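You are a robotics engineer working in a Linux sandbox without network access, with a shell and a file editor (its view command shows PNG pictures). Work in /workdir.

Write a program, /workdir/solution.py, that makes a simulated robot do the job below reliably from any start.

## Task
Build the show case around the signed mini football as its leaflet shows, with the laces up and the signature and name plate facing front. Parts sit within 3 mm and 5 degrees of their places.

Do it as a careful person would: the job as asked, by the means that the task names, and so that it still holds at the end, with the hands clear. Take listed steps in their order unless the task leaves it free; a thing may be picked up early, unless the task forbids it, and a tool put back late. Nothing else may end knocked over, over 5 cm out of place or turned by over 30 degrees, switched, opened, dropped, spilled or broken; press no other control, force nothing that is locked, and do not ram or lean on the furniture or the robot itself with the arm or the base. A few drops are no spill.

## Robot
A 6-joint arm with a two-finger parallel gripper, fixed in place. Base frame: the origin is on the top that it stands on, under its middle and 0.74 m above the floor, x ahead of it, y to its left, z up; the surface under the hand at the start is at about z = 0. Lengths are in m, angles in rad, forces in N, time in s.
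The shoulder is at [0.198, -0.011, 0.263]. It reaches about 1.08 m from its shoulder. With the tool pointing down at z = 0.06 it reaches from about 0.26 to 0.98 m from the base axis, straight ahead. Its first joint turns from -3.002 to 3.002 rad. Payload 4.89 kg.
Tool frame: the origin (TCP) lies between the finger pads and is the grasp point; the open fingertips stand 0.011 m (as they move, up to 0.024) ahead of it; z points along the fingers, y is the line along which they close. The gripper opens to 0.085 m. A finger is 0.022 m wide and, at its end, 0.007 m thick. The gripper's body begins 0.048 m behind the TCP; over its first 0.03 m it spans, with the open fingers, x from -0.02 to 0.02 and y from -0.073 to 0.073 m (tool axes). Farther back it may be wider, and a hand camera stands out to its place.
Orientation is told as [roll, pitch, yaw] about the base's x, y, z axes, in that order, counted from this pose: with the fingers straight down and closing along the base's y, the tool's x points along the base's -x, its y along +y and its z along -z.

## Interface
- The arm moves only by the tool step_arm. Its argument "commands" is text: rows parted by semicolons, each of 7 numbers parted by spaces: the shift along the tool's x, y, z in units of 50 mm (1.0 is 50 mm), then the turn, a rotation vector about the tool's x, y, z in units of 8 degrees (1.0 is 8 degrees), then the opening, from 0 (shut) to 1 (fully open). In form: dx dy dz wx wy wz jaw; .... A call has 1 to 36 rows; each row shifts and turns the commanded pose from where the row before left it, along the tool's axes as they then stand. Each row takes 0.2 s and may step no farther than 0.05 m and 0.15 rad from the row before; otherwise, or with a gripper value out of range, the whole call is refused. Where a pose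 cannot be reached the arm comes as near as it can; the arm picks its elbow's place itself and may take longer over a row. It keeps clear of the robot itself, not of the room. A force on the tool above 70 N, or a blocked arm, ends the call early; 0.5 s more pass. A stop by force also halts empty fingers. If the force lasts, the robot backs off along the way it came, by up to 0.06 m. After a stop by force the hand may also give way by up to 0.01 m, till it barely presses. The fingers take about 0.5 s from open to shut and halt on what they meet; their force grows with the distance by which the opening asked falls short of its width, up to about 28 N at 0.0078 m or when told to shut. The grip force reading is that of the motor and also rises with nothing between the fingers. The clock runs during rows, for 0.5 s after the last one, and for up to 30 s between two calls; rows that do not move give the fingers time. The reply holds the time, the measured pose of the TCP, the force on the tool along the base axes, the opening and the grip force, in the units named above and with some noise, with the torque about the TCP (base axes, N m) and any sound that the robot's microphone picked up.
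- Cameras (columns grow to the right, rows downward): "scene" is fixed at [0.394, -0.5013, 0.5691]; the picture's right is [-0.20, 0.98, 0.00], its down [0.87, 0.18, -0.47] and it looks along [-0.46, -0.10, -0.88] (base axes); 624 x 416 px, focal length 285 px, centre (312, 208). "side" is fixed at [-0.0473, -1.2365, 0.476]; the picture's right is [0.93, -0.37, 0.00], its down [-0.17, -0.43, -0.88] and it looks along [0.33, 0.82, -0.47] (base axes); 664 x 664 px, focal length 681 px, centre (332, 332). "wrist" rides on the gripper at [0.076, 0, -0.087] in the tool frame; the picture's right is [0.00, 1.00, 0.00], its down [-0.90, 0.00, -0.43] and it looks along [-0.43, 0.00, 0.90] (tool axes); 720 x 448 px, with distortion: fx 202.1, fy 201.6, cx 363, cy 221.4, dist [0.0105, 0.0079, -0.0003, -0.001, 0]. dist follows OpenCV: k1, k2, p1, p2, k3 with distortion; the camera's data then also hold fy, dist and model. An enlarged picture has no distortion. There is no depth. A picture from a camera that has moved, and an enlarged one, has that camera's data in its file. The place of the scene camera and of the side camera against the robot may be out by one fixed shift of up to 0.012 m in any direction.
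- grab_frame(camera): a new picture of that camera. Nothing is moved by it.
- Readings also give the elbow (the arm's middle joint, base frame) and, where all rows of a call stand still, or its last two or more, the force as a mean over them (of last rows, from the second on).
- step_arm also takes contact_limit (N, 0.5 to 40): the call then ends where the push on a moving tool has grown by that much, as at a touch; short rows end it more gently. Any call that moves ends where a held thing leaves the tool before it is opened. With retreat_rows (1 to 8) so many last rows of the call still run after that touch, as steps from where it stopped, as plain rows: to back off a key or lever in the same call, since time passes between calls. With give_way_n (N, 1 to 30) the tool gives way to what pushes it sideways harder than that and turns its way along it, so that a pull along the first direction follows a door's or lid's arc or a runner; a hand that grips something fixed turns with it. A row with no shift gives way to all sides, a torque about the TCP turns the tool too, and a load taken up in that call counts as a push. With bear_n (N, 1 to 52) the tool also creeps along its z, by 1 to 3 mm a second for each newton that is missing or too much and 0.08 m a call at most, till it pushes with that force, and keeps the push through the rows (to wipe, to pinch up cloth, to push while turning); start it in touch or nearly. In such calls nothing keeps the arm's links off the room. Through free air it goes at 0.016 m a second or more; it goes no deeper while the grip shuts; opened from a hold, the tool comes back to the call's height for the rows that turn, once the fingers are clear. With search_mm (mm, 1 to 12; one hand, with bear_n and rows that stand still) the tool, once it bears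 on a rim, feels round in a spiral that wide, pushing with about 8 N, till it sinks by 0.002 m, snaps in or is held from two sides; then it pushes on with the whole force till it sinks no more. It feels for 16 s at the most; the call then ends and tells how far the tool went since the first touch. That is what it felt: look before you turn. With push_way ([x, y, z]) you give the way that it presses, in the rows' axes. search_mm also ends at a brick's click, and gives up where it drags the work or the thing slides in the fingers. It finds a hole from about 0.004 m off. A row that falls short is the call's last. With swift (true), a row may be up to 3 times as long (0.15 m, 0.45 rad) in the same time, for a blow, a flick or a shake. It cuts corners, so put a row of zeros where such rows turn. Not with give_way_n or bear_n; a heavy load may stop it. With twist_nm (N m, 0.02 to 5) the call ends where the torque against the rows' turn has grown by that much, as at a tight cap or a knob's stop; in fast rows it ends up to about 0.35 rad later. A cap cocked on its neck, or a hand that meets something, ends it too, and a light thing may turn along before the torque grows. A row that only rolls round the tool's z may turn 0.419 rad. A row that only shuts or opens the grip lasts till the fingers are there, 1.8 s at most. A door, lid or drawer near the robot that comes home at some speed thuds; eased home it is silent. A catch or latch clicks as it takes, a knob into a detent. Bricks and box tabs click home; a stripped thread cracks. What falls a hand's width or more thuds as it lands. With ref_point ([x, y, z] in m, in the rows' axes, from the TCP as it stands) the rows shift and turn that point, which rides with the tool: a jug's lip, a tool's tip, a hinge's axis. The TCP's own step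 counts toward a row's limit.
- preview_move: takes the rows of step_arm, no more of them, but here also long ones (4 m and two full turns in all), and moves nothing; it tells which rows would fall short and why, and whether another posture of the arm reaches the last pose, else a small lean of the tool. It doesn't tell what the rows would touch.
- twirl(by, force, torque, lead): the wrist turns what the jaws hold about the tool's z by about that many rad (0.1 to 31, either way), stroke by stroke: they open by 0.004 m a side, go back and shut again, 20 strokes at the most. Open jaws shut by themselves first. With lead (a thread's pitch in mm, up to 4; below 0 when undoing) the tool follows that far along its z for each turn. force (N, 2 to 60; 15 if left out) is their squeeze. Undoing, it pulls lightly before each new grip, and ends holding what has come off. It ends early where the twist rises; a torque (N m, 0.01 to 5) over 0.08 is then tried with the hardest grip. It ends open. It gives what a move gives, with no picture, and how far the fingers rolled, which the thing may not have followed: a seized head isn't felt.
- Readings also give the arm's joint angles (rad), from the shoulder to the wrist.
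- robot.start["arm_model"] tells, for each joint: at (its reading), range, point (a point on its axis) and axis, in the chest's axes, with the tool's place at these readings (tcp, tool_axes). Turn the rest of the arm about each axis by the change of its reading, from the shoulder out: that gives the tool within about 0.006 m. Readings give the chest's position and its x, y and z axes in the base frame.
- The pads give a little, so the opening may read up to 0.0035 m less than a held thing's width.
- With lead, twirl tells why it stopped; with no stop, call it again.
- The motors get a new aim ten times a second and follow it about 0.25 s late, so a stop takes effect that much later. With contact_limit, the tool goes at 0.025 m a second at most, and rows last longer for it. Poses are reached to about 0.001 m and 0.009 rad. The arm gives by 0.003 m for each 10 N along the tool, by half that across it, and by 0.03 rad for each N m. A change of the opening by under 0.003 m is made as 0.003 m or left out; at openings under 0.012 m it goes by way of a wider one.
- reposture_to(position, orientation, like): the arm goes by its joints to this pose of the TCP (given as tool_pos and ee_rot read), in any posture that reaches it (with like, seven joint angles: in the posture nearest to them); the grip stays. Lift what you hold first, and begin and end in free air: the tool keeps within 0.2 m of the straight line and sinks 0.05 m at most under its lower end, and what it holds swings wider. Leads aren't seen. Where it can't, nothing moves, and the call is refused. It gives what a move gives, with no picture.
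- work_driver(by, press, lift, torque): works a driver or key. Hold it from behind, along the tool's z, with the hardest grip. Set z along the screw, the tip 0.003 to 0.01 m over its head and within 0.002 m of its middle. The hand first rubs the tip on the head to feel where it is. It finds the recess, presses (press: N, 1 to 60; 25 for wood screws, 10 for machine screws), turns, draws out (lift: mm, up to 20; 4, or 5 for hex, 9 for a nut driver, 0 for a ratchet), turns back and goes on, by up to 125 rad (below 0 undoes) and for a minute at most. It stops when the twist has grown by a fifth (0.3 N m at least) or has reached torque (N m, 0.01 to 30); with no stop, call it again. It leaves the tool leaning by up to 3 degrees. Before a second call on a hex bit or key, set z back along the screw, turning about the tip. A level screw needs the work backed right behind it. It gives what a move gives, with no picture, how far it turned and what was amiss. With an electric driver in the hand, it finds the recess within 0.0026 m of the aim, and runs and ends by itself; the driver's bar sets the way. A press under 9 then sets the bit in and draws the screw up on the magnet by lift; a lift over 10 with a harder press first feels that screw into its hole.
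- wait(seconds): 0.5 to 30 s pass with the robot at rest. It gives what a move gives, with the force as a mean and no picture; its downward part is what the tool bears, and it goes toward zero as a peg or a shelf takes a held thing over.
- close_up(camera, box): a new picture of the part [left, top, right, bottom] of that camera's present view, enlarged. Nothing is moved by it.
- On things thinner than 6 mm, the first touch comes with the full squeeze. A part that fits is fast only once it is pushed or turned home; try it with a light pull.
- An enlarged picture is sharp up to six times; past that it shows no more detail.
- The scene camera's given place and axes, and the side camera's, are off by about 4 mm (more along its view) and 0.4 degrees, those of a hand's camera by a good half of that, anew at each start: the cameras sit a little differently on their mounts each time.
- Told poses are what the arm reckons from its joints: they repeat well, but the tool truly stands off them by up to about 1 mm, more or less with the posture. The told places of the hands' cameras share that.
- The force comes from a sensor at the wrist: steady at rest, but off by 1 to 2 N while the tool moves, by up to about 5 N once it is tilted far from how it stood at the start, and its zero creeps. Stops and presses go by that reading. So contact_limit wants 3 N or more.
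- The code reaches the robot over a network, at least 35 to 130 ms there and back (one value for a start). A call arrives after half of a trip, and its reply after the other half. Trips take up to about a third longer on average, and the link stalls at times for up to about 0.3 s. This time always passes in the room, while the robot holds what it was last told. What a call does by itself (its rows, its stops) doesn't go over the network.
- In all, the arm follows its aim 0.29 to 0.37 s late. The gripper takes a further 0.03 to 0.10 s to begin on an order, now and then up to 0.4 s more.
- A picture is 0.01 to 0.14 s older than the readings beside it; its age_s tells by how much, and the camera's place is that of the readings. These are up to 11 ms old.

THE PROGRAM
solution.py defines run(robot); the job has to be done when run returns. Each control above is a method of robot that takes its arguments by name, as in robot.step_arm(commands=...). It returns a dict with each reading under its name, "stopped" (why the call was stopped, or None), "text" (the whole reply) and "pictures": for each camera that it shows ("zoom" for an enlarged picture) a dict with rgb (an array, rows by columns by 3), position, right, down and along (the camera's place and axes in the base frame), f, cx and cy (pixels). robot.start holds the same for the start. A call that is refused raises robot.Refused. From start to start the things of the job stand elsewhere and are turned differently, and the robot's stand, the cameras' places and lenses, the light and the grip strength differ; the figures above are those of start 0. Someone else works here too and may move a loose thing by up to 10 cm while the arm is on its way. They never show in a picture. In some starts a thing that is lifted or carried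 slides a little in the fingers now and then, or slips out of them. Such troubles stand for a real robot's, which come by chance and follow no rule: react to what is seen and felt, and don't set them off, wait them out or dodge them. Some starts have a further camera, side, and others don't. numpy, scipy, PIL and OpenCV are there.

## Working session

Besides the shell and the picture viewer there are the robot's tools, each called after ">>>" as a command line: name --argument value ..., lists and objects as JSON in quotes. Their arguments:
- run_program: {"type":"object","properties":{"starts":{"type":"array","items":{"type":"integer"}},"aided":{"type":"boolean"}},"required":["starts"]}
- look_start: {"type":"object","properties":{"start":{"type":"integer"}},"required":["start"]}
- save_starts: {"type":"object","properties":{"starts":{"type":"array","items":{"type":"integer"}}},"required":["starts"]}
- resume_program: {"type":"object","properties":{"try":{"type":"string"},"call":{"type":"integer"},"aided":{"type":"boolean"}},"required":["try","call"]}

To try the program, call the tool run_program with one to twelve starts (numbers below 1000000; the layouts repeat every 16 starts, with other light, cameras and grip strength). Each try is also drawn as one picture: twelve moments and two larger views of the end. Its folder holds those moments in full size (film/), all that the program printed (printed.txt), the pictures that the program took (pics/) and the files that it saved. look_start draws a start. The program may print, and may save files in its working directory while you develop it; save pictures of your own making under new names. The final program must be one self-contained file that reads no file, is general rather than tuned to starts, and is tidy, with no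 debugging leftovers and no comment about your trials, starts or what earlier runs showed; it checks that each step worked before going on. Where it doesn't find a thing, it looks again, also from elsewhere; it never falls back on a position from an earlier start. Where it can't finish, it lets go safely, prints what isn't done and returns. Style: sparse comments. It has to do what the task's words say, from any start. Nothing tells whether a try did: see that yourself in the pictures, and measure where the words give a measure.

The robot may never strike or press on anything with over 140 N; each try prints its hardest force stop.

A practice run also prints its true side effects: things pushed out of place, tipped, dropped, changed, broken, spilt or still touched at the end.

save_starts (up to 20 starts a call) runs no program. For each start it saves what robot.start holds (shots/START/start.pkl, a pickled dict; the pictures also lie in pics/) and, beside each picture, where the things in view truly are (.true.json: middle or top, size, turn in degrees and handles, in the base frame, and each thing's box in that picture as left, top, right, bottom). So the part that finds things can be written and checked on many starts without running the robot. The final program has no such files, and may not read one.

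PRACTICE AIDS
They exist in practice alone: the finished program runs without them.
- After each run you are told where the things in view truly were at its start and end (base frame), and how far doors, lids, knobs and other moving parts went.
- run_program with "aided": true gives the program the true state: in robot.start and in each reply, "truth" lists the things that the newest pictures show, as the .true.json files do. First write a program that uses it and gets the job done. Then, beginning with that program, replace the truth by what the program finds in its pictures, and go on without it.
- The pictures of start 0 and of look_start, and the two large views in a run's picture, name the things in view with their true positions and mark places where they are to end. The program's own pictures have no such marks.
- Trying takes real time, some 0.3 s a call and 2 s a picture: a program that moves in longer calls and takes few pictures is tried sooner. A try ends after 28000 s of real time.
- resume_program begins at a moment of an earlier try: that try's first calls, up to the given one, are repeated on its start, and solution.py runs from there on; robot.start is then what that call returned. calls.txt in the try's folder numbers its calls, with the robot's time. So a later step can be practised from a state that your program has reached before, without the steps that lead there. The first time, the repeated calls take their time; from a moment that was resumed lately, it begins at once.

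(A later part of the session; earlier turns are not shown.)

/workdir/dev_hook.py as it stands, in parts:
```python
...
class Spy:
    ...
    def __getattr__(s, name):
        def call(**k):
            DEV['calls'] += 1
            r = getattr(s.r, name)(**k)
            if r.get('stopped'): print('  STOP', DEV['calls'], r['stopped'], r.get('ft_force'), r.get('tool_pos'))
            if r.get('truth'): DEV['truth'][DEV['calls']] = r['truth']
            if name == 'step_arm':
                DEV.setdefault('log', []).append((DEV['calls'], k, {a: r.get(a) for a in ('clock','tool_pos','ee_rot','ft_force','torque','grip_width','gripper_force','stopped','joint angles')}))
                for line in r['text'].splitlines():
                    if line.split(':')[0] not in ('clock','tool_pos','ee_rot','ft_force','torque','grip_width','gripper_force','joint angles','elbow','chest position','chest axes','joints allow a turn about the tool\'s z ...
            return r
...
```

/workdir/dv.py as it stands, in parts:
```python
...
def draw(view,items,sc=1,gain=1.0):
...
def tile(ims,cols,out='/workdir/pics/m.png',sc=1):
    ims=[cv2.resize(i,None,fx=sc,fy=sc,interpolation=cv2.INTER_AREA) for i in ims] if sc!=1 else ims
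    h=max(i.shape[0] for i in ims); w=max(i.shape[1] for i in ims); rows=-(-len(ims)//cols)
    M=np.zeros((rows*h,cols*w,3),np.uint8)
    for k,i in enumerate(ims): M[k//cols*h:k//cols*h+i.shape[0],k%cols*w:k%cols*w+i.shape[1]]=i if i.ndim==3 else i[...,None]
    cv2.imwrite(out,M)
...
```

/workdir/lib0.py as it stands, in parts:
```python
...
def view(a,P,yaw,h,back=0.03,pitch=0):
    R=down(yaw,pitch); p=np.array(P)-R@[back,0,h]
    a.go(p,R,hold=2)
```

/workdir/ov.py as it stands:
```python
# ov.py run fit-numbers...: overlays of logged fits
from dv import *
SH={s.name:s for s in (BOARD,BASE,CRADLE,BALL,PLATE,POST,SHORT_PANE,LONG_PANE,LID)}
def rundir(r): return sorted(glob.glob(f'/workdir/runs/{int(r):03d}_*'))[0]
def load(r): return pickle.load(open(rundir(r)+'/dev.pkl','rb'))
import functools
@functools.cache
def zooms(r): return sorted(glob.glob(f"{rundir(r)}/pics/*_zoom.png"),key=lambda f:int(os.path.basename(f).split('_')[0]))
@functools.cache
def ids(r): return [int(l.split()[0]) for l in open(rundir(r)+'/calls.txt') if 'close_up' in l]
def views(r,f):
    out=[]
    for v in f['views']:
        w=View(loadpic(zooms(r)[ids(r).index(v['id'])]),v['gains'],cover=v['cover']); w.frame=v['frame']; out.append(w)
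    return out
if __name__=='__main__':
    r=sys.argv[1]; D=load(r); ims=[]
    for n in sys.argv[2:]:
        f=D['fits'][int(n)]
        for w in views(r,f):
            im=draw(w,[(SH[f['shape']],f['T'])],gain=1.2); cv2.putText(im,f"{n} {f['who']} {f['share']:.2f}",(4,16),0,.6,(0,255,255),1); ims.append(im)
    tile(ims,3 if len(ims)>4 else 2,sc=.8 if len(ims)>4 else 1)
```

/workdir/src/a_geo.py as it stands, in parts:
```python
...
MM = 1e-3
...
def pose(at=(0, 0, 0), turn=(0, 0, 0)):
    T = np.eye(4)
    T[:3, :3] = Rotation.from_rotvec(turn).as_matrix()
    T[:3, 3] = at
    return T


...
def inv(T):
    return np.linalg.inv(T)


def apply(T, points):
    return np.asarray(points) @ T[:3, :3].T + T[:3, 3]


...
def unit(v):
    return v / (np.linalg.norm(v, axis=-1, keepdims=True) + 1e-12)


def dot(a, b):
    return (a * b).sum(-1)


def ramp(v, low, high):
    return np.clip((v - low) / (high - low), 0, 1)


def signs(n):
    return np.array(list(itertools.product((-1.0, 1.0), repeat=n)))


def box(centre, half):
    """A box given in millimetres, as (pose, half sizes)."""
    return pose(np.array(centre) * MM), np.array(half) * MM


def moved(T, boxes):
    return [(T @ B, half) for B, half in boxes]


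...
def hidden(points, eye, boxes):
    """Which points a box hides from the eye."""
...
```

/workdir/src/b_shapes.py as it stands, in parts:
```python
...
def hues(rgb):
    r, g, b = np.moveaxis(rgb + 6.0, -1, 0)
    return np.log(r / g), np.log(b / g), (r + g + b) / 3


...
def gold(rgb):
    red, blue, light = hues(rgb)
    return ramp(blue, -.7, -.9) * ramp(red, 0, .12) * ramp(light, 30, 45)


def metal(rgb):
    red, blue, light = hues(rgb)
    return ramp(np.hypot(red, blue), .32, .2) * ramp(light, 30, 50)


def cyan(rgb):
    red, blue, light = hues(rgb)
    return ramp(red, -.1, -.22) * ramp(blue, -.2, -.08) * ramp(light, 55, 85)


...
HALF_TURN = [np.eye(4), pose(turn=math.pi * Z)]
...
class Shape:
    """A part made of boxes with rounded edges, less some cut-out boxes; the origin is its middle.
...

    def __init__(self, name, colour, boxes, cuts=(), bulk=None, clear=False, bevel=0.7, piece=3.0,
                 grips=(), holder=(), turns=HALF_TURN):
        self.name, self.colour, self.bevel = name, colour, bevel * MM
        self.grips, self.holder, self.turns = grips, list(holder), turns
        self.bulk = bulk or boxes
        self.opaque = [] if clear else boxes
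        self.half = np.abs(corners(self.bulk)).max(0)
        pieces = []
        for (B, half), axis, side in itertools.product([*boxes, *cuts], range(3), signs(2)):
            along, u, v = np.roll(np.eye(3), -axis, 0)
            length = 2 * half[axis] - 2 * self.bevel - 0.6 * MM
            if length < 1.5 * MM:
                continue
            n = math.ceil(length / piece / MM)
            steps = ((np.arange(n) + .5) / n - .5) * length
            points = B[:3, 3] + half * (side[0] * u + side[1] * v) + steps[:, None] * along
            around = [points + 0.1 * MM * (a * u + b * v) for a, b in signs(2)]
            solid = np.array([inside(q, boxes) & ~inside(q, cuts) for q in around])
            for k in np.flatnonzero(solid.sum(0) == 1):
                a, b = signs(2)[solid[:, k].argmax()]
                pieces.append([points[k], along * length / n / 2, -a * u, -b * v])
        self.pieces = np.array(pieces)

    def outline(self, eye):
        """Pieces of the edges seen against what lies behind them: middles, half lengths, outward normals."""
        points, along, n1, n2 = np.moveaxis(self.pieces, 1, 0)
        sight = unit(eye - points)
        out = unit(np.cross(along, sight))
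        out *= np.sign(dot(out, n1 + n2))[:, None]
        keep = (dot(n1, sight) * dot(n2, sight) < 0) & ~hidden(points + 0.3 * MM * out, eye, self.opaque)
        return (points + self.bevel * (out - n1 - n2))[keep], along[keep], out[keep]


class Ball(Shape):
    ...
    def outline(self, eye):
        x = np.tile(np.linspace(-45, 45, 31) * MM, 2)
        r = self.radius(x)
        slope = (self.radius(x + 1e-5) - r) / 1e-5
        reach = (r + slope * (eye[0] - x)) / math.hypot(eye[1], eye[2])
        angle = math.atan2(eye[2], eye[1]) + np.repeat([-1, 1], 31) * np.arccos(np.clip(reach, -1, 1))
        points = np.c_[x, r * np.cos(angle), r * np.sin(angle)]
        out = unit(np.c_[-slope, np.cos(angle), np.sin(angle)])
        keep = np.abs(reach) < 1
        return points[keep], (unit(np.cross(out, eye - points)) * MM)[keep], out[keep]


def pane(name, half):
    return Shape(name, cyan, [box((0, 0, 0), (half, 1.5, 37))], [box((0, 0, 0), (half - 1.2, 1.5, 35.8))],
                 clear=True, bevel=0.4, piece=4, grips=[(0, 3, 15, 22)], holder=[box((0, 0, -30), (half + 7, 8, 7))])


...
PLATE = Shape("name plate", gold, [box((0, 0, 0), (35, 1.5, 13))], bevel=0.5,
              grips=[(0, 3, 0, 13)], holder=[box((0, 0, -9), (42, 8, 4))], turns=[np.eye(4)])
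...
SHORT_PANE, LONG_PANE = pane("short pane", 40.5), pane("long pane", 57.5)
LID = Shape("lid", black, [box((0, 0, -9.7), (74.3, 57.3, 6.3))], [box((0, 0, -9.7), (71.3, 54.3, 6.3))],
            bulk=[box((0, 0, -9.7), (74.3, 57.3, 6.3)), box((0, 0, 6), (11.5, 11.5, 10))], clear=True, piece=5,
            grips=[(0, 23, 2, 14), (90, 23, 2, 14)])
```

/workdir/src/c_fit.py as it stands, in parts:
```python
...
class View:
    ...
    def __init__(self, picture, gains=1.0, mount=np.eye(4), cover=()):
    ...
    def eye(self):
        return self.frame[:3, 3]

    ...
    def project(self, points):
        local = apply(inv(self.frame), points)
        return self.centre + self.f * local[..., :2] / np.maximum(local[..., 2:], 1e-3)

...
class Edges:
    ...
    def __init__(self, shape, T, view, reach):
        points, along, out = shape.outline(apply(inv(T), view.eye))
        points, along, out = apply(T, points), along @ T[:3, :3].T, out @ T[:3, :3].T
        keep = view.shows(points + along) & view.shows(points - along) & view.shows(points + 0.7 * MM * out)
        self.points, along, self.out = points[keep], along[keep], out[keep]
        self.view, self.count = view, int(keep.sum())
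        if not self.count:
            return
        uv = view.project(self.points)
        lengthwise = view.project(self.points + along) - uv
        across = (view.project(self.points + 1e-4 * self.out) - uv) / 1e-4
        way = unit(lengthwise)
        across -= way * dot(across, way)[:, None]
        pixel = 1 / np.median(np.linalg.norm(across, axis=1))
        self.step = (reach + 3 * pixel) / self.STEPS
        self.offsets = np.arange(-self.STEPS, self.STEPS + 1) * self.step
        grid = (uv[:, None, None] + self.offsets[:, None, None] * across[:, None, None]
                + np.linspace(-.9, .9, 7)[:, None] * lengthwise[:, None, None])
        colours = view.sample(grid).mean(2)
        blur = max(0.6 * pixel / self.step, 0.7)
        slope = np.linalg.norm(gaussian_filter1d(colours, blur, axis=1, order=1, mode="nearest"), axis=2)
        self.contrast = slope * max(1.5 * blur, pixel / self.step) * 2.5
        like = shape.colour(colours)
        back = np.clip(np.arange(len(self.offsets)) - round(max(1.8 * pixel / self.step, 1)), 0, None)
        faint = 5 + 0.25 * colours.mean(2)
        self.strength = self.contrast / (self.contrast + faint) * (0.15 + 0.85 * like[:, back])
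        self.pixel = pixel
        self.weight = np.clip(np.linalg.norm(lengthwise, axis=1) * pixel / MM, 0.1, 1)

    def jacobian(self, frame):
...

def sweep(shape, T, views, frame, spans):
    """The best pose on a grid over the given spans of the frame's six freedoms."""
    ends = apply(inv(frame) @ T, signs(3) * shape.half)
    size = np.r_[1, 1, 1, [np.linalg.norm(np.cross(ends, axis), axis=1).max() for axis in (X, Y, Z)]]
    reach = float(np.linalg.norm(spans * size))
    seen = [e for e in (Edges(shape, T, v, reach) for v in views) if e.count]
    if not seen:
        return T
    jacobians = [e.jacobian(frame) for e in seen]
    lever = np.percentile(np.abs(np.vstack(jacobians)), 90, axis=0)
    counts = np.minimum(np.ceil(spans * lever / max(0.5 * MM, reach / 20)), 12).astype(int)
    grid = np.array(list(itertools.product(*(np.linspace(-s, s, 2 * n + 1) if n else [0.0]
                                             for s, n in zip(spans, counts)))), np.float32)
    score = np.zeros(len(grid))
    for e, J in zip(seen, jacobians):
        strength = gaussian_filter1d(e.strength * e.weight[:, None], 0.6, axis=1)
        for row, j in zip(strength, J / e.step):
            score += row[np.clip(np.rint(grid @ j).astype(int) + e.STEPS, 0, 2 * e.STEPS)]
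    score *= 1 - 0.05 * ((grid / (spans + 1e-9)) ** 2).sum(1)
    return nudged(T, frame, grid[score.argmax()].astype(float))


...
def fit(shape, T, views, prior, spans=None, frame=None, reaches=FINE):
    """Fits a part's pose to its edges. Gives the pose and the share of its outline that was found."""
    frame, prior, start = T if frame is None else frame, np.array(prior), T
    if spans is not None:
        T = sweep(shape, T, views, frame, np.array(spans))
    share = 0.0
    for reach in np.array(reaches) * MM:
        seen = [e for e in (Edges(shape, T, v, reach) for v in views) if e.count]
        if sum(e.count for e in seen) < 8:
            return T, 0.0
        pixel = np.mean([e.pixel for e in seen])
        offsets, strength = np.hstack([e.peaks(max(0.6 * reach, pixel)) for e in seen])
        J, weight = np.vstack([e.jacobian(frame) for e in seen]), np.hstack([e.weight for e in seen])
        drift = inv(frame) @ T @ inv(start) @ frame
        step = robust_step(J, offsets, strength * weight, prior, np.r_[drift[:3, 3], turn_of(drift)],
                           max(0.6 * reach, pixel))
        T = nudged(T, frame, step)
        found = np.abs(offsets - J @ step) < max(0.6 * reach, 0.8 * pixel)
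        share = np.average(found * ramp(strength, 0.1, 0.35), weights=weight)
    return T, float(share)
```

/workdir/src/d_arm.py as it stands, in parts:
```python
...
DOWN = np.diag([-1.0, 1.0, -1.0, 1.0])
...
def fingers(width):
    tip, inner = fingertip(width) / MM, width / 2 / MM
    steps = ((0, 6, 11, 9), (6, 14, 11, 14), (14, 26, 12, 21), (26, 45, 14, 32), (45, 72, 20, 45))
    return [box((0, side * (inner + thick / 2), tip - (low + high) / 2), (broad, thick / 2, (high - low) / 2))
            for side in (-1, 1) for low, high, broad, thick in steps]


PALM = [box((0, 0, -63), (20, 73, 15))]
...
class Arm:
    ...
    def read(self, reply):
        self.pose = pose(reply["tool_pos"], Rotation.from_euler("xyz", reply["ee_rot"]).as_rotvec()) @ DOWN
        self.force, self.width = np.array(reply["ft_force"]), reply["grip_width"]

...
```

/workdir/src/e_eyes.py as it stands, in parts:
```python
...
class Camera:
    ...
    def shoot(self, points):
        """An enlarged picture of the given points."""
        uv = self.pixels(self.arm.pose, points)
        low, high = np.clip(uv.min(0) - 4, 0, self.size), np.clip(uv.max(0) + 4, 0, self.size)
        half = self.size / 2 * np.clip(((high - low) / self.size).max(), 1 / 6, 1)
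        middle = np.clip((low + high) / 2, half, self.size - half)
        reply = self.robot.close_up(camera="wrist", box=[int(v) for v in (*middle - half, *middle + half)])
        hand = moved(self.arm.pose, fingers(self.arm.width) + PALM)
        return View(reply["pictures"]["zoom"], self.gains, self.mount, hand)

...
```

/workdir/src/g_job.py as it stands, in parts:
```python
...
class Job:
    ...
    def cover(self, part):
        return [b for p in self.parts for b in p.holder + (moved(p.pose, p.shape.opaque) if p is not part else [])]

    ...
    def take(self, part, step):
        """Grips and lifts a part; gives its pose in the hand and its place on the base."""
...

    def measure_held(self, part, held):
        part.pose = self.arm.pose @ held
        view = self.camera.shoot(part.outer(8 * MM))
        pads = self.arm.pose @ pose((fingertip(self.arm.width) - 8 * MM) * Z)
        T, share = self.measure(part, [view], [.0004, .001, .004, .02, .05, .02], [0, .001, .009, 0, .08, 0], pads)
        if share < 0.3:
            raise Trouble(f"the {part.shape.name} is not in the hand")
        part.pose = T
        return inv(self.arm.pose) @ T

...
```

View /workdir/pics/m.png

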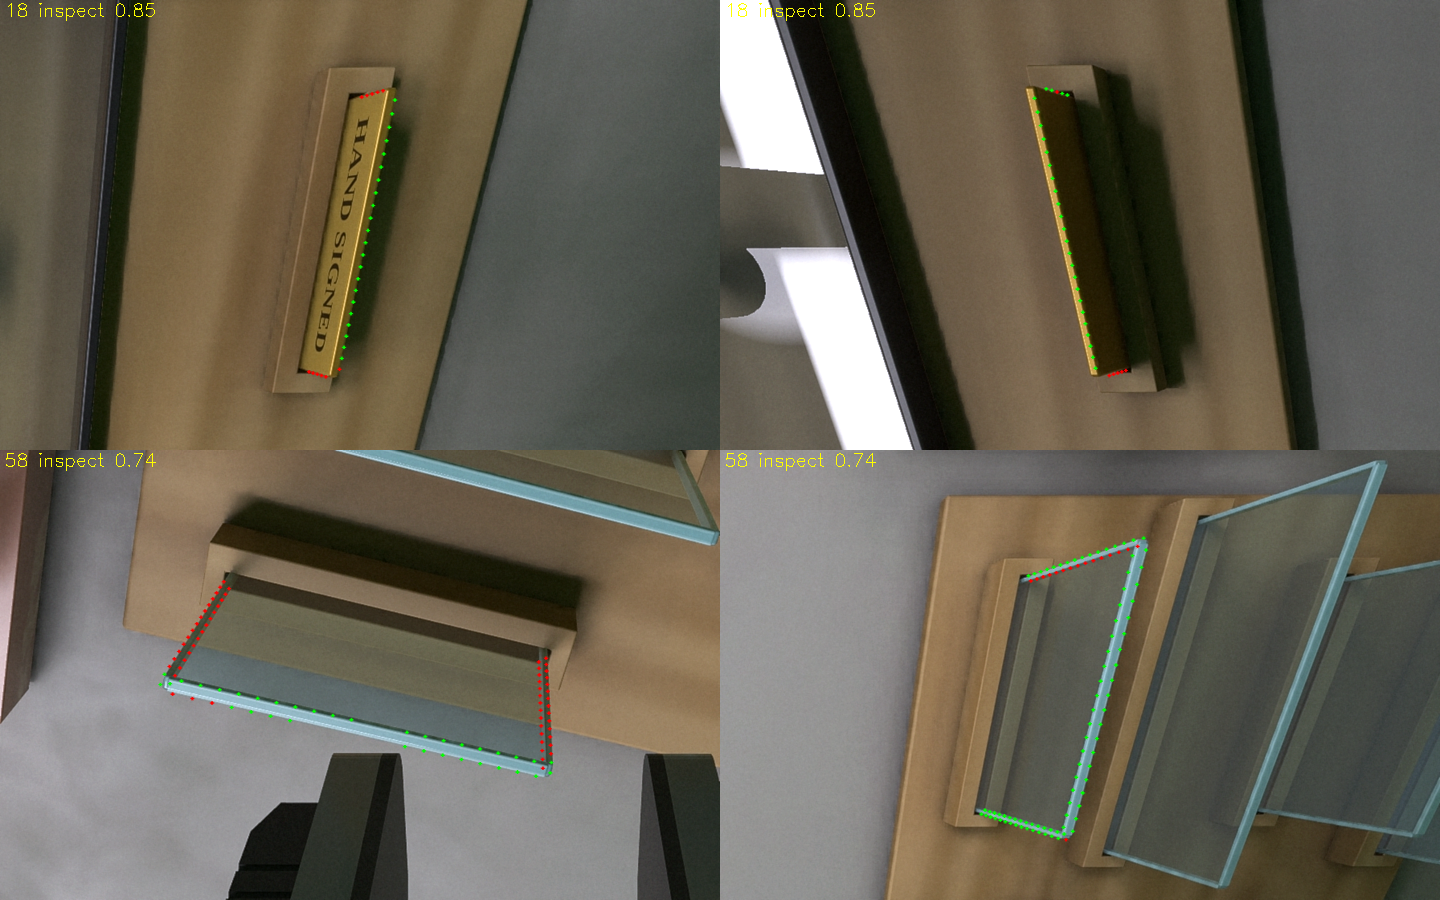

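```bash
cd /workdir && python3 - <<'EOF'
import re
p='src/b_shapes.py'; s=open(p).read()
s=s.replace('''def metal(rgb):
    red, blue, light = hues(rgb)
    return ramp(np.hypot(red, blue), .32, .2) * ramp(light, 30, 50)
''','''def metal(rgb):
    red, blue, light = hues(rgb)
    return np.maximum(ramp(np.hypot(red, blue), .32, .2), ramp(light, 40, 28))
''')
s=s.replace('''    def __init__(self, name, colour, boxes, cuts=(), bulk=None, clear=False, bevel=0.7, piece=3.0,
                 grips=(), holder=(), turns=HALF_TURN):''','''    def __init__(self, name, colour, boxes, cuts=(), bulk=None, bevel=0.7, piece=3.0,
                 grips=(), holder=(), turns=HALF_TURN):''')
s=s.replace('''        self.bulk = bulk or boxes
        self.opaque = [] if clear else boxes
''','''        self.opaque, self.cuts, self.bulk = boxes, cuts, bulk or boxes
''')
s=s.replace('''        """Pieces of the edges seen against what lies behind them: middles, half lengths, outward normals."""
        points, along, n1, n2 = np.moveaxis(self.pieces, 1, 0)
        sight = unit(eye - points)
        out = unit(np.cross(along, sight))
        out *= np.sign(dot(out, n1 + n2))[:, None]
        keep = (dot(n1, sight) * dot(n2, sight) < 0) & ~hidden(points + 0.3 * MM * out, eye, self.opaque)
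        return (points + self.bevel * (out - n1 - n2))[keep], along[keep], out[keep]
''','''        """Pieces of the edges in sight: middles, half lengths, normals, and which are creases, not outline."""
        points, along, n1, n2 = np.moveaxis(self.pieces, 1, 0)
        sight = unit(eye - points)
        out = unit(np.cross(along, sight))
        out *= np.sign(dot(out, n1 + n2))[:, None]
        facing = np.sort([dot(n1, sight), dot(n2, sight)], axis=0)
        crease = facing[0] > 0.12
        normal = np.where(crease[:, None], unit(n1 + n2), out)
        keep = (facing[1] > 0) & ~hidden(points + 0.3 * MM * normal, eye, self.opaque) & (crease | (facing[0] < 0))
        return (points + self.bevel * (normal - n1 - n2))[keep], along[keep], out[keep], crease[keep]
''')
s=s.replace('''(unit(np.cross(out, eye - points)) * MM)[keep], out[keep]''','''(unit(np.cross(out, eye - points)) * MM)[keep], out[keep], ~keep[keep]''')
s=s.replace('''    return Shape(name, cyan, [box((0, 0, 0), (half, 1.5, 37))], [box((0, 0, 0), (half - 1.2, 1.5, 35.8))],
                 clear=True, bevel=0.4, piece=4, grips''','''    rim = [b for i in (-1, 1) for b in (box((i * (half - .5), 0, 0), (.5, 1.5, 37)), box((0, 0, i * 36.5), (half, 1.5, .5)))]
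    return Shape(name, cyan, rim, bulk=[box((0, 0, 0), (half, 1.5, 37))],
                 bevel=0.3, piece=4, grips''')
s=s.replace('''LID = Shape("lid", black, [box((0, 0, -9.7), (74.3, 57.3, 6.3))], [box((0, 0, -9.7), (71.3, 54.3, 6.3))],
            bulk=[box((0, 0, -9.7), (74.3, 57.3, 6.3)), box((0, 0, 6), (11.5, 11.5, 10))], clear=True, piece=5,''','''LID = Shape("lid", black, [b for i in (-1, 1) for b in (box((i * 72.8, 0, -9.7), (1.5, 57.3, 6.3)),
                                                        box((0, i * 55.8, -9.7), (74.3, 1.5, 6.3)))],
            bulk=[box((0, 0, -9.7), (74.3, 57.3, 6.3)), box((0, 0, 6), (11.5, 11.5, 10))], piece=5,''')
s=s.replace("if length < 1.5 * MM:","if length < 1.2 * MM:")
s=s.replace("self.opaque, self.cuts, self.bulk = boxes, cuts, bulk or boxes","self.opaque, self.bulk = boxes, bulk or boxes")
open(p,'w').write(s)

p='src/c_fit.py'; s=open(p).read()
s=s.replace("points, along, out = shape.outline(apply(inv(T), view.eye))","points, along, out, crease = shape.outline(apply(inv(T), view.eye))")
s=s.replace("self.points, along, self.out = points[keep], along[keep], out[keep]","self.points, along, self.out, self.crease = points[keep], along[keep], out[keep], crease[keep]")
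s=s.replace('''        like = shape.colour(colours)
        back = np.clip(np.arange(len(self.offsets)) - round(max(1.8 * pixel / self.step, 1)), 0, None)
        faint = 5 + 0.25 * colours.mean(2)
        self.strength = self.contrast / (self.contrast + faint) * (0.15 + 0.85 * like[:, back])
        self.pixel = pixel
        self.weight = np.clip(np.linalg.norm(lengthwise, axis=1) * pixel / MM, 0.1, 1)
''','''        like, aside = shape.colour(colours), round(max(1.8 * pixel / self.step, 1))
        inner, outer = (like.take(np.arange(len(self.offsets)) + k, axis=1, mode="clip") for k in (-aside, aside))
        likely = np.where(self.crease[:, None], np.maximum(inner, outer), inner * (1 - 0.4 * outer))
        self.strength = self.contrast / (self.contrast + 5 + 0.25 * colours.mean(2)) * (0.2 + 0.8 * likely)
        self.pixel = pixel
        self.weight = np.clip(np.linalg.norm(lengthwise, axis=1) * pixel / MM, 0.1, 1) * (1 - 0.6 * self.crease)
''')
s=s.replace("def sweep(shape, T, views, frame, spans):","def sweep(shape, T, views, frame, spans, prior):")
s=s.replace('''    score = np.zeros(len(grid))
    for e, J in zip(seen, jacobians):
        strength = gaussian_filter1d(e.strength * e.weight[:, None], 0.6, axis=1)
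''','''    # Pieces that alone tell of a freedom count for more.
    scaled = np.vstack([J * spans * e.weight[:, None] ** 0.5 for e, J in zip(seen, jacobians)])
    spread = np.linalg.inv(scaled.T @ scaled + (2 * MM) ** 2 * np.eye(6))
    score = np.zeros(len(grid))
    for e, J in zip(seen, jacobians):
        weight = e.weight * np.minimum(dot(J * spans @ spread, J * spans) + 0.3 / len(scaled), 0.3)
        strength = gaussian_filter1d(e.strength * weight[:, None], 0.6, axis=1)
''')
s=s.replace("score *= 1 - 0.05 * ((grid / (spans + 1e-9)) ** 2).sum(1)","score *= np.exp(-0.02 * ((grid / prior) ** 2).sum(1))")
s=s.replace("T = sweep(shape, T, views, frame, np.array(spans))","T = sweep(shape, T, views, frame, np.array(spans), prior)")
s=s.replace("share = np.average(found * ramp(strength, 0.1, 0.35), weights=weight)","share = np.average(found * ramp(strength, 0.1, 0.28), weights=weight * np.hstack([1.01 - e.crease for e in seen]))")
open(p,'w').write(s)
EOF
cat > refit.py <<'EOF'
# refit.py run [kinds] : refits logged fits with the present code and compares with the truth
from ov import *
import time
ARGS={'measure_held':([.0004,.001,.004,.02,.03,.02],[0,.001,.009,0,.06,0]),
      'take':([.002,.002,.0005,.01,.005,.02],[.002,.002,0,0,0,0]),
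      'put':([.002,.002,.004,.02,.02,.03],[.001,.001,.007,0,0,0])}
def truth_for(D,f):
    c=f['views'][-1]['id']
    tr=[t for t in D['truth'].get(c,[]) if 'centre' in t and np.linalg.norm(np.array(t['centre'])-f['T'][:3,3])<.02 and f['shape'].split()[-1] in t['name']]
    return tr[0] if tr else None
def refit(r,D,f):
    pr,sp=ARGS.get(f['who'],(f['prior'],f['spans']))
    return fit(SH[f['shape']],f['T0'],views(r,f),pr,sp,f['frame'],**f['k'])
if __name__=='__main__':
    r=sys.argv[1]; D=load(r); ims=[]
    for n,f in enumerate(D['fits']):
        if len(sys.argv)>2 and f['who'] not in sys.argv[2:] and str(n) not in sys.argv[2:]: continue
        t0=time.time(); T,sh=refit(r,D,f); t=truth_for(D,f)
        c=np.array(t['centre']) if t else np.zeros(3)
        print(n,f['who'],f['shape'],f"{f['share']:.2f}->{sh:.2f}",'old',np.round((f['T'][:3,3]-c)*1e3,1),'new',np.round((T[:3,3]-c)*1e3,1),np.round(np.degrees(Rotation.from_matrix(T[:3,:3]).as_euler('xyz')),1),(t['yaw'],t.get('tilt')) if t else '',f"{time.time()-t0:.2f}s")
        if str(n) in sys.argv[2:]:
            for w in views(r,f):
                im=draw(w,[(SH[f['shape']],T)],gain=1.2); cv2.putText(im,f"{n} {f['who']} {sh:.2f}",(4,16),0,.6,(0,255,255),1); ims.append(im)
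    if ims: tile(ims,3 if len(ims)>4 else 2,sc=.8 if len(ims)>4 else 1)
EOF
python3 refit.py 12 inspect take measure_held put
```

```text
6 inspect cradle 0.87->0.89 old [-0.3  0.2  0.1] new [-0.3  0.2  0.1] [   0.    -0.  -105.2] (-105.0, 0) 0.14s
7 take cradle 1.00->1.00 old [0.2 0.2 0.1] new [0.2 0.2 0. ] [   0.3   -0.  -105.2] (-105.0, 0) 0.07s
8 measure_held cradle 1.00->1.00 old [ 0.1 -0.2  0.6] new [ 0.1 -0.2  0.6] [  0.1  -0.1 -90.8] (-91.0, 0) 0.07s
11 put cradle 0.98->0.99 old [-0.4 -0.3  0.7] new [-0.4 -0.3  0.7] [ -0.2  -0.1 -90.6] (-91.0, 0) 0.07s
12 inspect football 0.83->0.89 old [-0.4 -0.8  0.5] new [-0.4 -0.8  0.6] [ -0.1  -0.  -89.8] (-90.0, 0) 0.11s
13 take football 0.60->0.69 old [ 0.  -1.2  0.5] new [ 0.  -1.2  0.6] [ -0.1   0.  -89.7] (-90.0, 0) 0.05s
14 measure_held football 0.63->0.72 old [ 0.  -0.8  1. ] new [ 0.  -0.8  1. ] [ -0.3   0.2 -90.7] (-91.0, 0) 0.05s
17 put football 0.69->0.75 old [ 0.3 -0.4  1.2] new [ 0.3 -0.4  1.3] [ -0.2   0.8 -90.8] (-91.0, 0) 0.05s
18 inspect name plate 0.85->0.90 old [ 0.1 -1.  -1.3] new [-0.2 -0.9 -1.1] [ -2.    0.  -89.9] (-90.0, 0) 0.11s
19 take name plate 0.43->0.79 old [ 0.5 -0.8 -1.3] new [-0.9 -1.8 -1.3] [ -0.4   0.1 -90.3] (-90.0, 0) 0.05s
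20 measure_held name plate 0.46->0.61 old [ 0.4 -0.9 -3.1] new [ 0.4 -0.9 -2. ] [ -0.1  -0.1 -90.1] (-91.0, 0) 0.05s
23 put name plate 0.46->0.82 old [ 0.5  0.1 -3.5] new [-0.2 -1.3 -0.8] [ -0.1  -0.2 -90.6] (-91.0, 0) 0.05s
24 inspect post 0.84->0.89 old [ 0.3 -0.3 -0. ] new [ 0.7 -0.3  0.2] [  0.6   0.1 -89.6] (-90.0, 0) 0.14s
25 take post 0.76->0.82 old [-0.1 -0.6 -0.1] new [-0.  -0.5 -0.1] [ -0.1   0.1 -89.7] (-90.0, 0) 0.06s
26 measure_held post 0.75->0.97 old [ 0.5 -0.1  2.3] new [ 0.5 -0.3  0.4] [ -0.3  -0.2 -90.4] (-90.0, 0) 0.06s
28 measure_held post 0.70->0.97 old [-0.2 -0.1  6.2] new [-0.2 -0.8  0.9] [ -0.1  -0.4 -90.5] (-91.0, 0) 0.06s
30 measure_held post 0.65->0.96 old [ 0.3 -0.9 -4.7] new [ 0.3 -0.5  0.4] [ -0.1  -2.7 -90.8] (-91.0, 3) 0.06s
33 put post 0.79->0.96 old [-0.3 -0.5 -5.8] new [-0.3 -1.  -0.3] [ -0.1   0.6 -90.6] (-91.0, 0) 0.06s
34 inspect post 0.82->0.89 old [-0.4 -0.4  0.1] new [-0.8 -0.5  0.3] [ -1.2  -0.1 -92.2] (-90.0, 0) 0.14s
35 take post 0.84->0.88 old [ 0.2 -0.6 -0.1] new [ 0.2 -0.6 -0.1] [ -0.3  -0.1 -91.1] (-90.0, 0) 0.06s
36 measure_held post 0.75->1.00 old [ 0.3 -0.8 -5.1] new [ 0.3 -0.1  0.5] [  0.1   0.  -90.7] (-90.0, 0) 0.06s
38 measure_held post 0.75->1.00 old [ 0.1 -1.4 -5.3] new [ 0.2 -0.7  0.7] [ -0.    1.8 -90.6] (-90.0, 2) 0.06s
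40 measure_held post 0.77->1.00 old [ 0.5 -1.3 -4.7] new [ 0.6 -0.6  1.2] [ -0.1   1.8 -90.4] (-90.0, 2) 0.06s
42 measure_held post 0.76->1.00 old [-0.2 -0.6 -4.8] new [-0.2  0.1  0.9] [ -0.1   1.9 -90.8] (-91.0, 2) 0.06s
45 put post 0.87->0.97 old [ 0.4 -1.7 -2.8] new [ 0.5 -1.1 -0.3] [ -0.1   0.2 -90.5] (-91.0, 0) 0.06s
46 inspect post 0.88->0.90 old [-0.2 -0.6  0. ] new [-0.4 -0.6  0.1] [ -0.2  -0.  -90.2] (-90.0, 0) 0.13s
47 take post 0.76->0.83 old [-0.1 -0.6 -0.1] new [-0.2 -0.6 -0. ] [  0.1   0.  -90.1] (-90.0, 0) 0.06s
48 measure_held post 0.79->0.97 old [-0.9 -1.2 -0.2] new [-0.9 -1.2 -0.1] [  0.2   0.5 -90.7] (-91.0, 0) 0.06s
51 put post 0.97->0.98 old [-0.1 -0.6 -0.5] new [-0.1 -0.6 -0.3] [  0.3   0.2 -90.4] (-90.0, 0) 0.06s
52 inspect post 0.90->0.92 old [-0.5 -0.7 -0.2] new [-0.9 -0.7 -0.1] [ -0.6  -0.1 -90.2] (-90.0, 0) 0.13s
53 take post 0.72->0.78 old [-0.4 -0.9 -0.3] new [-0.5 -0.9 -0.3] [  0.1   0.  -89.9] (-90.0, 0) 0.07s
54 measure_held post 0.75->0.81 old [-0.4 -1.1 -0.3] new [-0.4 -1.2 -0.1] [  0.1   0.2 -90.7] (-91.0, 0) 0.06s
57 put post 0.98->0.98 old [-0.3 -1.4 -0.4] new [-0.3 -1.4 -0.4] [  0.2   0.1 -90. ] (-90.0, 0) 0.06s
58 inspect short pane 0.74->0.80 old [-1.3 -0.4  1.4] new [-0.5 -0.4  1.1] [ -1.4   0.1 -89.9] (-90.0, 2) 0.18s
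59 take short pane 0.82->0.92 old [-0.4  1.   1.2] new [-0.5  1.   1.2] [ -2.5   0.1 -90. ] (-90.0, 2) 0.06s
60 measure_held short pane 0.71->0.80 old [-1.1  0.1  6. ] new [-0.9 -0.5  4. ] [-0.3  0.4 -1.3] (-1.0, 0) 0.06s
62 measure_held short pane 0.71->0.95 old [-1.1 -0.3  5.5] new [-1.1 -0.3  6.1] [ 0.  -0.1 -0.6] (-1.0, 0) 0.06s
64 measure_held short pane 0.77->0.97 old [-0.5 -0.3  4.3] new [-0.6 -0.3  5.5] [-0.   0.5 -0.6] (-1.0, 0) 0.06s
66 measure_held short pane 0.71->0.95 old [-0.3 -0.3  2.8] new [-0.4 -0.3  4.4] [-0.   0.2 -0.7] (-1.0, 0) 0.06s
68 measure_held short pane 0.70->0.97 old [-1.   0.4  2.5] new [-1.1  0.4  3.5] [-0.   0.  -0.7] (-1.0, 0) 0.06s
70 measure_held short pane 0.69->0.98 old [-0.1  0.4  6.6] new [0.3 0.4 3.4] [ 0.1 -0.6 -0.9] (-1.0, 1) 0.06s
```

```bash
cd /workdir && python3 refit.py 12 62 70 20 18 >/dev/null && python3 - <<'EOF'
from refit import *
D=load(12); ims=[]
for n in (62,70):
    f=D['fits'][n]; T,sh=refit(12,D,f); v=views(12,f)[0]
    t=truth_for(D,f); print(t)
    Tt=T.copy(); Tt[:3,3]=t['centre']
    im=draw(v,[(SH[f['shape']],T)],sc=3,gain=1.3)
    for TT,c in ((T,(255,0,0)),(Tt,(0,255,255))):
        for p in (v.project(apply(TT,signs(3)*SHORT_PANE.half))+.5)*3-.5: cv2.circle(im,tuple(np.rint(p).astype(int)),3,c,1)
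    ims.append(im[:,900:1250])
f=D['fits'][20]; T,sh=refit(12,D,f); v=views(12,f)[0]
ims.append(draw(v,[(PLATE,T)],sc=3,gain=1.3)[:,870:1220])
tile(ims,3,sc=.9)
EOF
```

```text
{'name': 'short clear pane', 'centre': [0.216, -0.45, 0.135], 'size': [0.081, 0.003, 0.074], 'yaw': -1.0, 'tilt': 0, 'foot_top_z': [0.098, 0.172]}
{'name': 'short clear pane', 'centre': [0.215, -0.451, 0.133], 'size': [0.081, 0.003, 0.074], 'yaw': -1.0, 'tilt': 1, 'foot_top_z': [0.095, 0.171]}
```

View /workdir/pics/m.png

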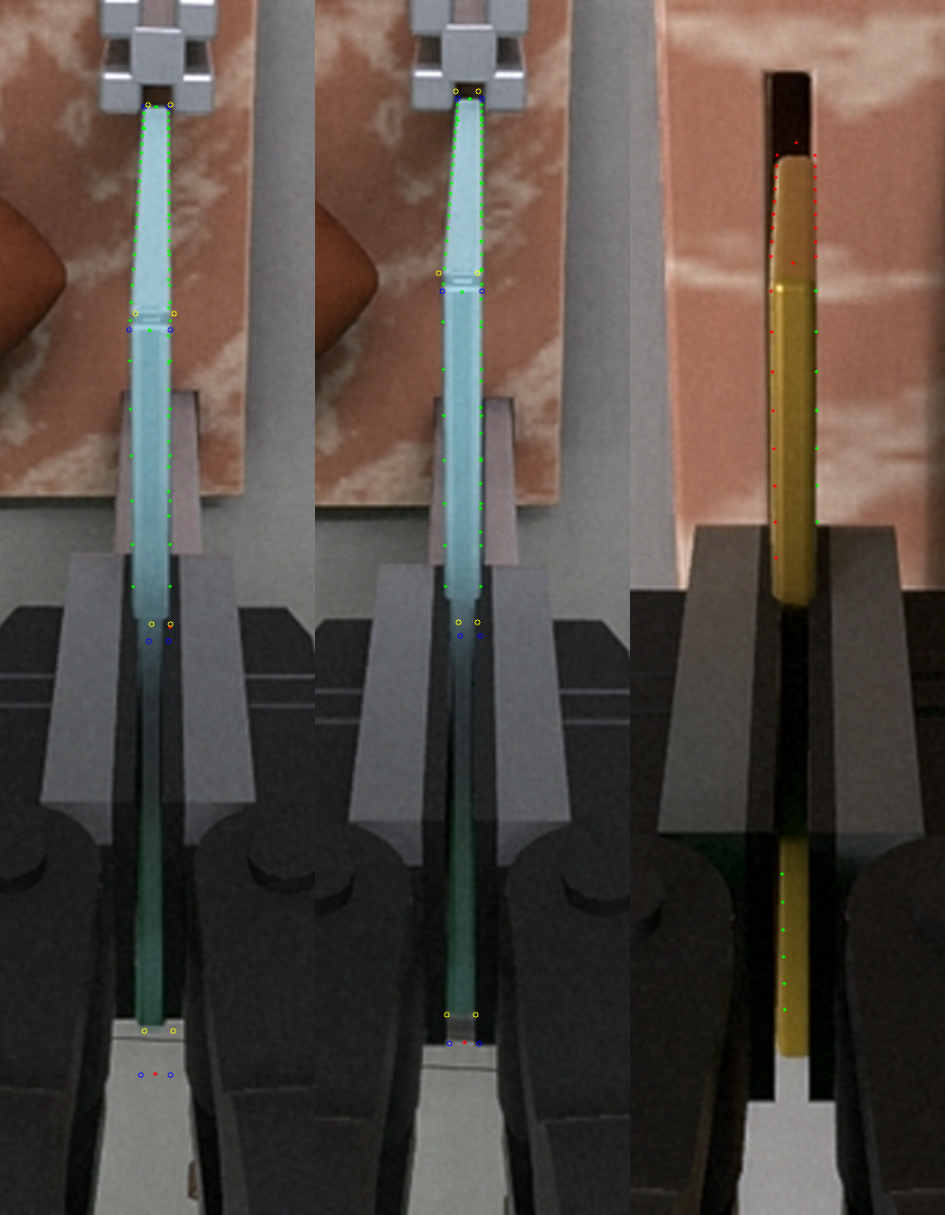

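```bash
cd /workdir && python3 - <<'EOF'
p='src/b_shapes.py'; s=open(p).read()
s=s.replace("return ramp(red, -.1, -.22) * ramp(blue, -.2, -.08) * ramp(light, 55, 85)","return ramp(red, -.06, -.16) * ramp(blue - red, .1, .22) * ramp(light, 25, 40)")
open(p,'w').write(s)
p='src/e_eyes.py'; s=open(p).read()
s=s.replace("hand = moved(self.arm.pose, fingers(self.arm.width) + PALM)\n        return View","hand = moved(self.arm.pose, fingers(self.arm.width + 3 * MM) + PALM)\n        return View")
open(p,'w').write(s)
EOF
cat > refit.py <<'EOF'
# refit.py run [kinds] : refits logged fits with the present code and compares with the truth
from ov import *
import time
ARGS={'measure_held':([.0004,.001,.004,.02,.03,.02],[0,.001,.009,0,.06,0]),
      'take':([.002,.002,.001,.01,.005,.02],[.002,.002,.002,0,0,0]),
      'put':([.002,.002,.004,.02,.02,.03],[.001,.001,.007,0,0,0])}
def truth_for(D,f):
    c=f['views'][-1]['id']
    tr=[t for t in D['truth'].get(c,[]) if 'centre' in t and np.linalg.norm(np.array(t['centre'])-f['T'][:3,3])<.02 and f['shape'].split()[-1] in t['name']]
    return tr[0] if tr else None
def tool_at(D,c):
    r=[l for l in D['log'] if l[0]<c][-1][2]
    return pose(r['tool_pos'],Rotation.from_euler('xyz',r['ee_rot']).as_rotvec())@DOWN, r['grip_width']
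def vs(r,D,f):
    V=views(r,f)
    if int(r)<=12:
        for v,w in zip(V,f['views']):
            T,wd=tool_at(D,w['id']); v.cover=moved(T,fingers(wd+3*MM)+PALM)+v.cover[11:]
    return V
def refit(r,D,f,T0=None):
    pr,sp=ARGS.get(f['who'],(f['prior'],f['spans']))
    if f['who']=='inspect' and pr[2]<.001: pr=list(pr); pr[2]=3e-5
    return fit(SH[f['shape']],f['T0'] if T0 is None else T0,vs(r,D,f),pr,sp,f['frame'],**f['k'])
if __name__=='__main__':
    r=sys.argv[1]; D=load(r); ims=[]; corr=np.eye(4)
    for n,f in enumerate(D['fits']):
        if f['shape']=='base' and 'base' not in sys.argv and str(n) not in sys.argv: continue
        if f['who']=='inspect': corr=np.eye(4)
        t0=time.time(); T,sh=refit(r,D,f,f['T0']@corr if f['shape']!='base' else None); t=truth_for(D,f)
        if f['shape']!='base':
            corr=inv(f['T'])@T
            if f['who']=='take': corr=pose(corr[:3,3]*(1,0,1)) if f['shape']!='post' else pose(corr[:3,3])
        if len(sys.argv)>2 and f['who'] not in sys.argv[2:] and str(n) not in sys.argv[2:] and f['shape'] not in sys.argv[2:]: continue
        c=np.array(t['centre']) if t else np.zeros(3)
        print(n,f['who'],f['shape'],f"{f['share']:.2f}->{sh:.2f}",'old',np.round((f['T'][:3,3]-c)*1e3,1),'new',np.round((T[:3,3]-c)*1e3,1),np.round(np.degrees(Rotation.from_matrix(T[:3,:3]).as_euler('xyz')),1),(t['yaw'],t.get('tilt')) if t else '',f"{time.time()-t0:.2f}s")
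        if str(n) in sys.argv[2:]:
            for w in vs(r,D,f):
                im=draw(w,[(SH[f['shape']],T)],gain=1.2); cv2.putText(im,f"{n} {f['who']} {sh:.2f}",(4,16),0,.6,(0,255,255),1); ims.append(im)
    if ims: tile(ims,3 if len(ims)>4 else 2,sc=.8 if len(ims)>4 else 1)
EOF
python3 refit.py 12
```

```text
6 inspect cradle 0.87->0.89 old [-0.3  0.2  0.1] new [-0.3  0.2  0.1] [   0.    -0.  -105.2] (-105.0, 0) 0.15s
7 take cradle 1.00->1.00 old [0.2 0.2 0.1] new [ 0.3  0.2 -0. ] [   0.3   -0.1 -105.2] (-105.0, 0) 0.07s
8 measure_held cradle 1.00->1.00 old [ 0.1 -0.2  0.6] new [ 0.1 -0.2  0.6] [  0.2  -0.  -90.7] (-91.0, 0) 0.07s
11 put cradle 0.98->0.99 old [-0.4 -0.3  0.7] new [-0.4 -0.3  0.7] [ -0.2  -0.  -90.6] (-91.0, 0) 0.07s
12 inspect football 0.83->0.90 old [-0.4 -0.8  0.5] new [-0.4 -0.8  0. ] [ -0.8  -0.1 -89.8] (-90.0, 0) 0.11s
13 take football 0.60->0.68 old [ 0.  -1.2  0.5] new [ 0.  -1.2  0.4] [ -0.8  -0.  -89.7] (-90.0, 0) 0.05s
14 measure_held football 0.63->0.65 old [ 0.  -0.8  1. ] new [ 0.  -0.8  1.1] [ -0.3   0.2 -90.7] (-91.0, 0) 0.05s
17 put football 0.69->0.75 old [ 0.3 -0.4  1.2] new [ 0.3 -0.4  1.3] [ -0.2   0.8 -90.8] (-91.0, 0) 0.05s
18 inspect name plate 0.85->0.53 old [ 0.1 -1.  -1.3] new [-0.6 -0.8 -0. ] [ -1.3   0.1 -89.8] (-90.0, 0) 0.12s
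19 take name plate 0.43->0.64 old [ 0.5 -0.8 -1.3] new [-0.5 -1.5 -0. ] [ -1.3   0.1 -89.6] (-90.0, 0) 0.05s
20 measure_held name plate 0.46->0.45 old [ 0.4 -0.9 -3.1] new [-0.1 -1.5 -0. ] [ -0.2  -0.1 -91.1] (-91.0, 0) 0.05s
23 put name plate 0.46->0.59 old [ 0.5  0.1 -3.5] new [ 0.4 -0.5 -3.3] [ -0.2  -0.  -91.8] (-91.0, 0) 0.06s
24 inspect post 0.84->0.86 old [ 0.3 -0.3 -0. ] new [ 0.7 -0.3 -0.5] [  0.5   0.1 -89.5] (-90.0, 0) 0.14s
25 take post 0.76->0.78 old [-0.1 -0.6 -0.1] new [-0.  -0.8 -0.6] [ -0.1   0.1 -89.5] (-90.0, 0) 0.06s
26 measure_held post 0.75->0.95 old [ 0.5 -0.1  2.3] new [ 0.5 -0.5 -0. ] [ -0.3  -0.1 -90.5] (-90.0, 0) 0.06s
28 measure_held post 0.70->0.96 old [-0.2 -0.1  6.2] new [-0.2 -1.1  0.5] [ -0.1  -0.3 -90.7] (-91.0, 0) 0.06s
30 measure_held post 0.65->0.88 old [ 0.3 -0.9 -4.7] new [ 0.3 -0.9 -0.1] [ -0.1  -2.5 -90.8] (-91.0, 3) 0.06s
33 put post 0.79->0.97 old [-0.3 -0.5 -5.8] new [-0.3 -0.7 -0.3] [ -0.1   1.  -90.6] (-91.0, 0) 0.06s
34 inspect post 0.82->0.88 old [-0.4 -0.4  0.1] new [-0.9 -0.5 -0.5] [ -1.4  -0.1 -92.3] (-90.0, 0) 0.13s
35 take post 0.84->0.83 old [ 0.2 -0.6 -0.1] new [-0.1 -1.1 -0.8] [ -0.8  -0.1 -91.5] (-90.0, 0) 0.06s
36 measure_held post 0.75->0.99 old [ 0.3 -0.8 -5.1] new [ 0.3 -0.5 -0.1] [  0.1   0.3 -90.8] (-90.0, 0) 0.06s
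38 measure_held post 0.75->0.99 old [ 0.1 -1.4 -5.3] new [ 0.2 -1.4 -0.3] [ -0.1   2.3 -90.5] (-90.0, 2) 0.06s
40 measure_held post 0.77->0.96 old [ 0.5 -1.3 -4.7] new [ 0.6 -1.3 -0. ] [ -0.1   2.3 -90.3] (-90.0, 2) 0.06s
42 measure_held post 0.76->0.97 old [-0.2 -0.6 -4.8] new [-0.1 -0.7 -0.4] [ -0.1   2.5 -90.2] (-91.0, 2) 0.06s
45 put post 0.87->0.99 old [ 0.4 -1.7 -2.8] new [ 0.5 -0.4 -0.8] [ -0.    1.7 -90.3] (-91.0, 0) 0.06s
46 inspect post 0.88->0.89 old [-0.2 -0.6  0. ] new [-0.6 -0.6 -0.5] [ -0.6  -0.  -90.2] (-90.0, 0) 0.13s
47 take post 0.76->0.83 old [-0.1 -0.6 -0.1] new [-0.9 -0.7 -0.4] [ -0.4  -0.  -90.1] (-90.0, 0) 0.06s
48 measure_held post 0.79->0.91 old [-0.9 -1.2 -0.2] new [-1.4 -1.2 -0.9] [  0.5   0.5 -90.8] (-91.0, 0) 0.06s
51 put post 0.97->0.98 old [-0.1 -0.6 -0.5] new [-0.1 -0.6 -0.5] [  0.4   0.2 -90.4] (-90.0, 0) 0.06s
52 inspect post 0.90->0.91 old [-0.5 -0.7 -0.2] new [-0.9 -0.7 -0.5] [ -0.4  -0.1 -90.2] (-90.0, 0) 0.13s
53 take post 0.72->0.78 old [-0.4 -0.9 -0.3] new [-0.9 -0.9 -0.5] [ -0.3  -0.  -89.9] (-90.0, 0) 0.07s
54 measure_held post 0.75->0.81 old [-0.4 -1.1 -0.3] new [-0.7 -1.1 -0.7] [  0.2   0.2 -90.7] (-91.0, 0) 0.06s
57 put post 0.98->0.98 old [-0.3 -1.4 -0.4] new [-0.3 -1.4 -0.5] [  0.3   0.  -89.9] (-90.0, 0) 0.06s
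58 inspect short pane 0.74->0.81 old [-1.3 -0.4  1.4] new [-0.7 -0.5  0.1] [ -2.3   0.1 -89.8] (-90.0, 2) 0.18s
59 take short pane 0.82->0.92 old [-0.4  1.   1.2] new [-0.5 -0.3 -0.3] [ -2.4   0.1 -90. ] (-90.0, 2) 0.06s
60 measure_held short pane 0.71->0.89 old [-1.1  0.1  6. ] new [ 0.3 -0.5 -1. ] [-0.3  0.9 -1.3] (-1.0, 0) 0.06s
62 measure_held short pane 0.71->0.81 old [-1.1 -0.3  5.5] new [ 0.3 -0.8 -0.8] [-0.1 -0.2 -1.3] (-1.0, 0) 0.06s
64 measure_held short pane 0.77->0.90 old [-0.5 -0.3  4.3] new [ 0.7 -0.9 -0.7] [-0.2  0.5 -1.3] (-1.0, 0) 0.06s
66 measure_held short pane 0.71->0.82 old [-0.3 -0.3  2.8] new [ 0.8 -0.8 -1.1] [-0.2  0.3 -1.3] (-1.0, 0) 0.06s
68 measure_held short pane 0.70->0.83 old [-1.   0.4  2.5] new [ 0.1 -0.  -1. ] [-0.1  0.4 -1.3] (-1.0, 0) 0.06s
70 measure_held short pane 0.69->0.80 old [-0.1  0.4  6.6] new [ 1.4  0.  -1.1] [ 0.  -0.1 -1.3] (-1.0, 1) 0.06s
```

```bash
cd /workdir && python3 - <<'EOF'
from refit import *
D=load(12); ims=[]; corr=np.eye(4)
for n in (18,19,20,23):
    f=D['fits'][n]; T,sh=refit(12,D,f,f['T0']@corr); corr=inv(f['T'])@T
    if n==19: corr=pose(corr[:3,3]*(1,0,1))
    for v in vs(12,D,f):
        c=int(v.project(T[:3,3])[0]*2.4)
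        im=draw(v,[(PLATE,T)],sc=2.4,gain=1.3)[:,c-110:c+110]
        g=cv2.resize((gold(cv2.GaussianBlur(v.rgb,(0,0),1))*255).astype(np.uint8),None,fx=2.4,fy=2.4)[:,c-110:c+110:2]
        ims.append(np.hstack([im,np.dstack([g]*3)]))
tile(ims,5)
EOF
```

```text
(no output)
```

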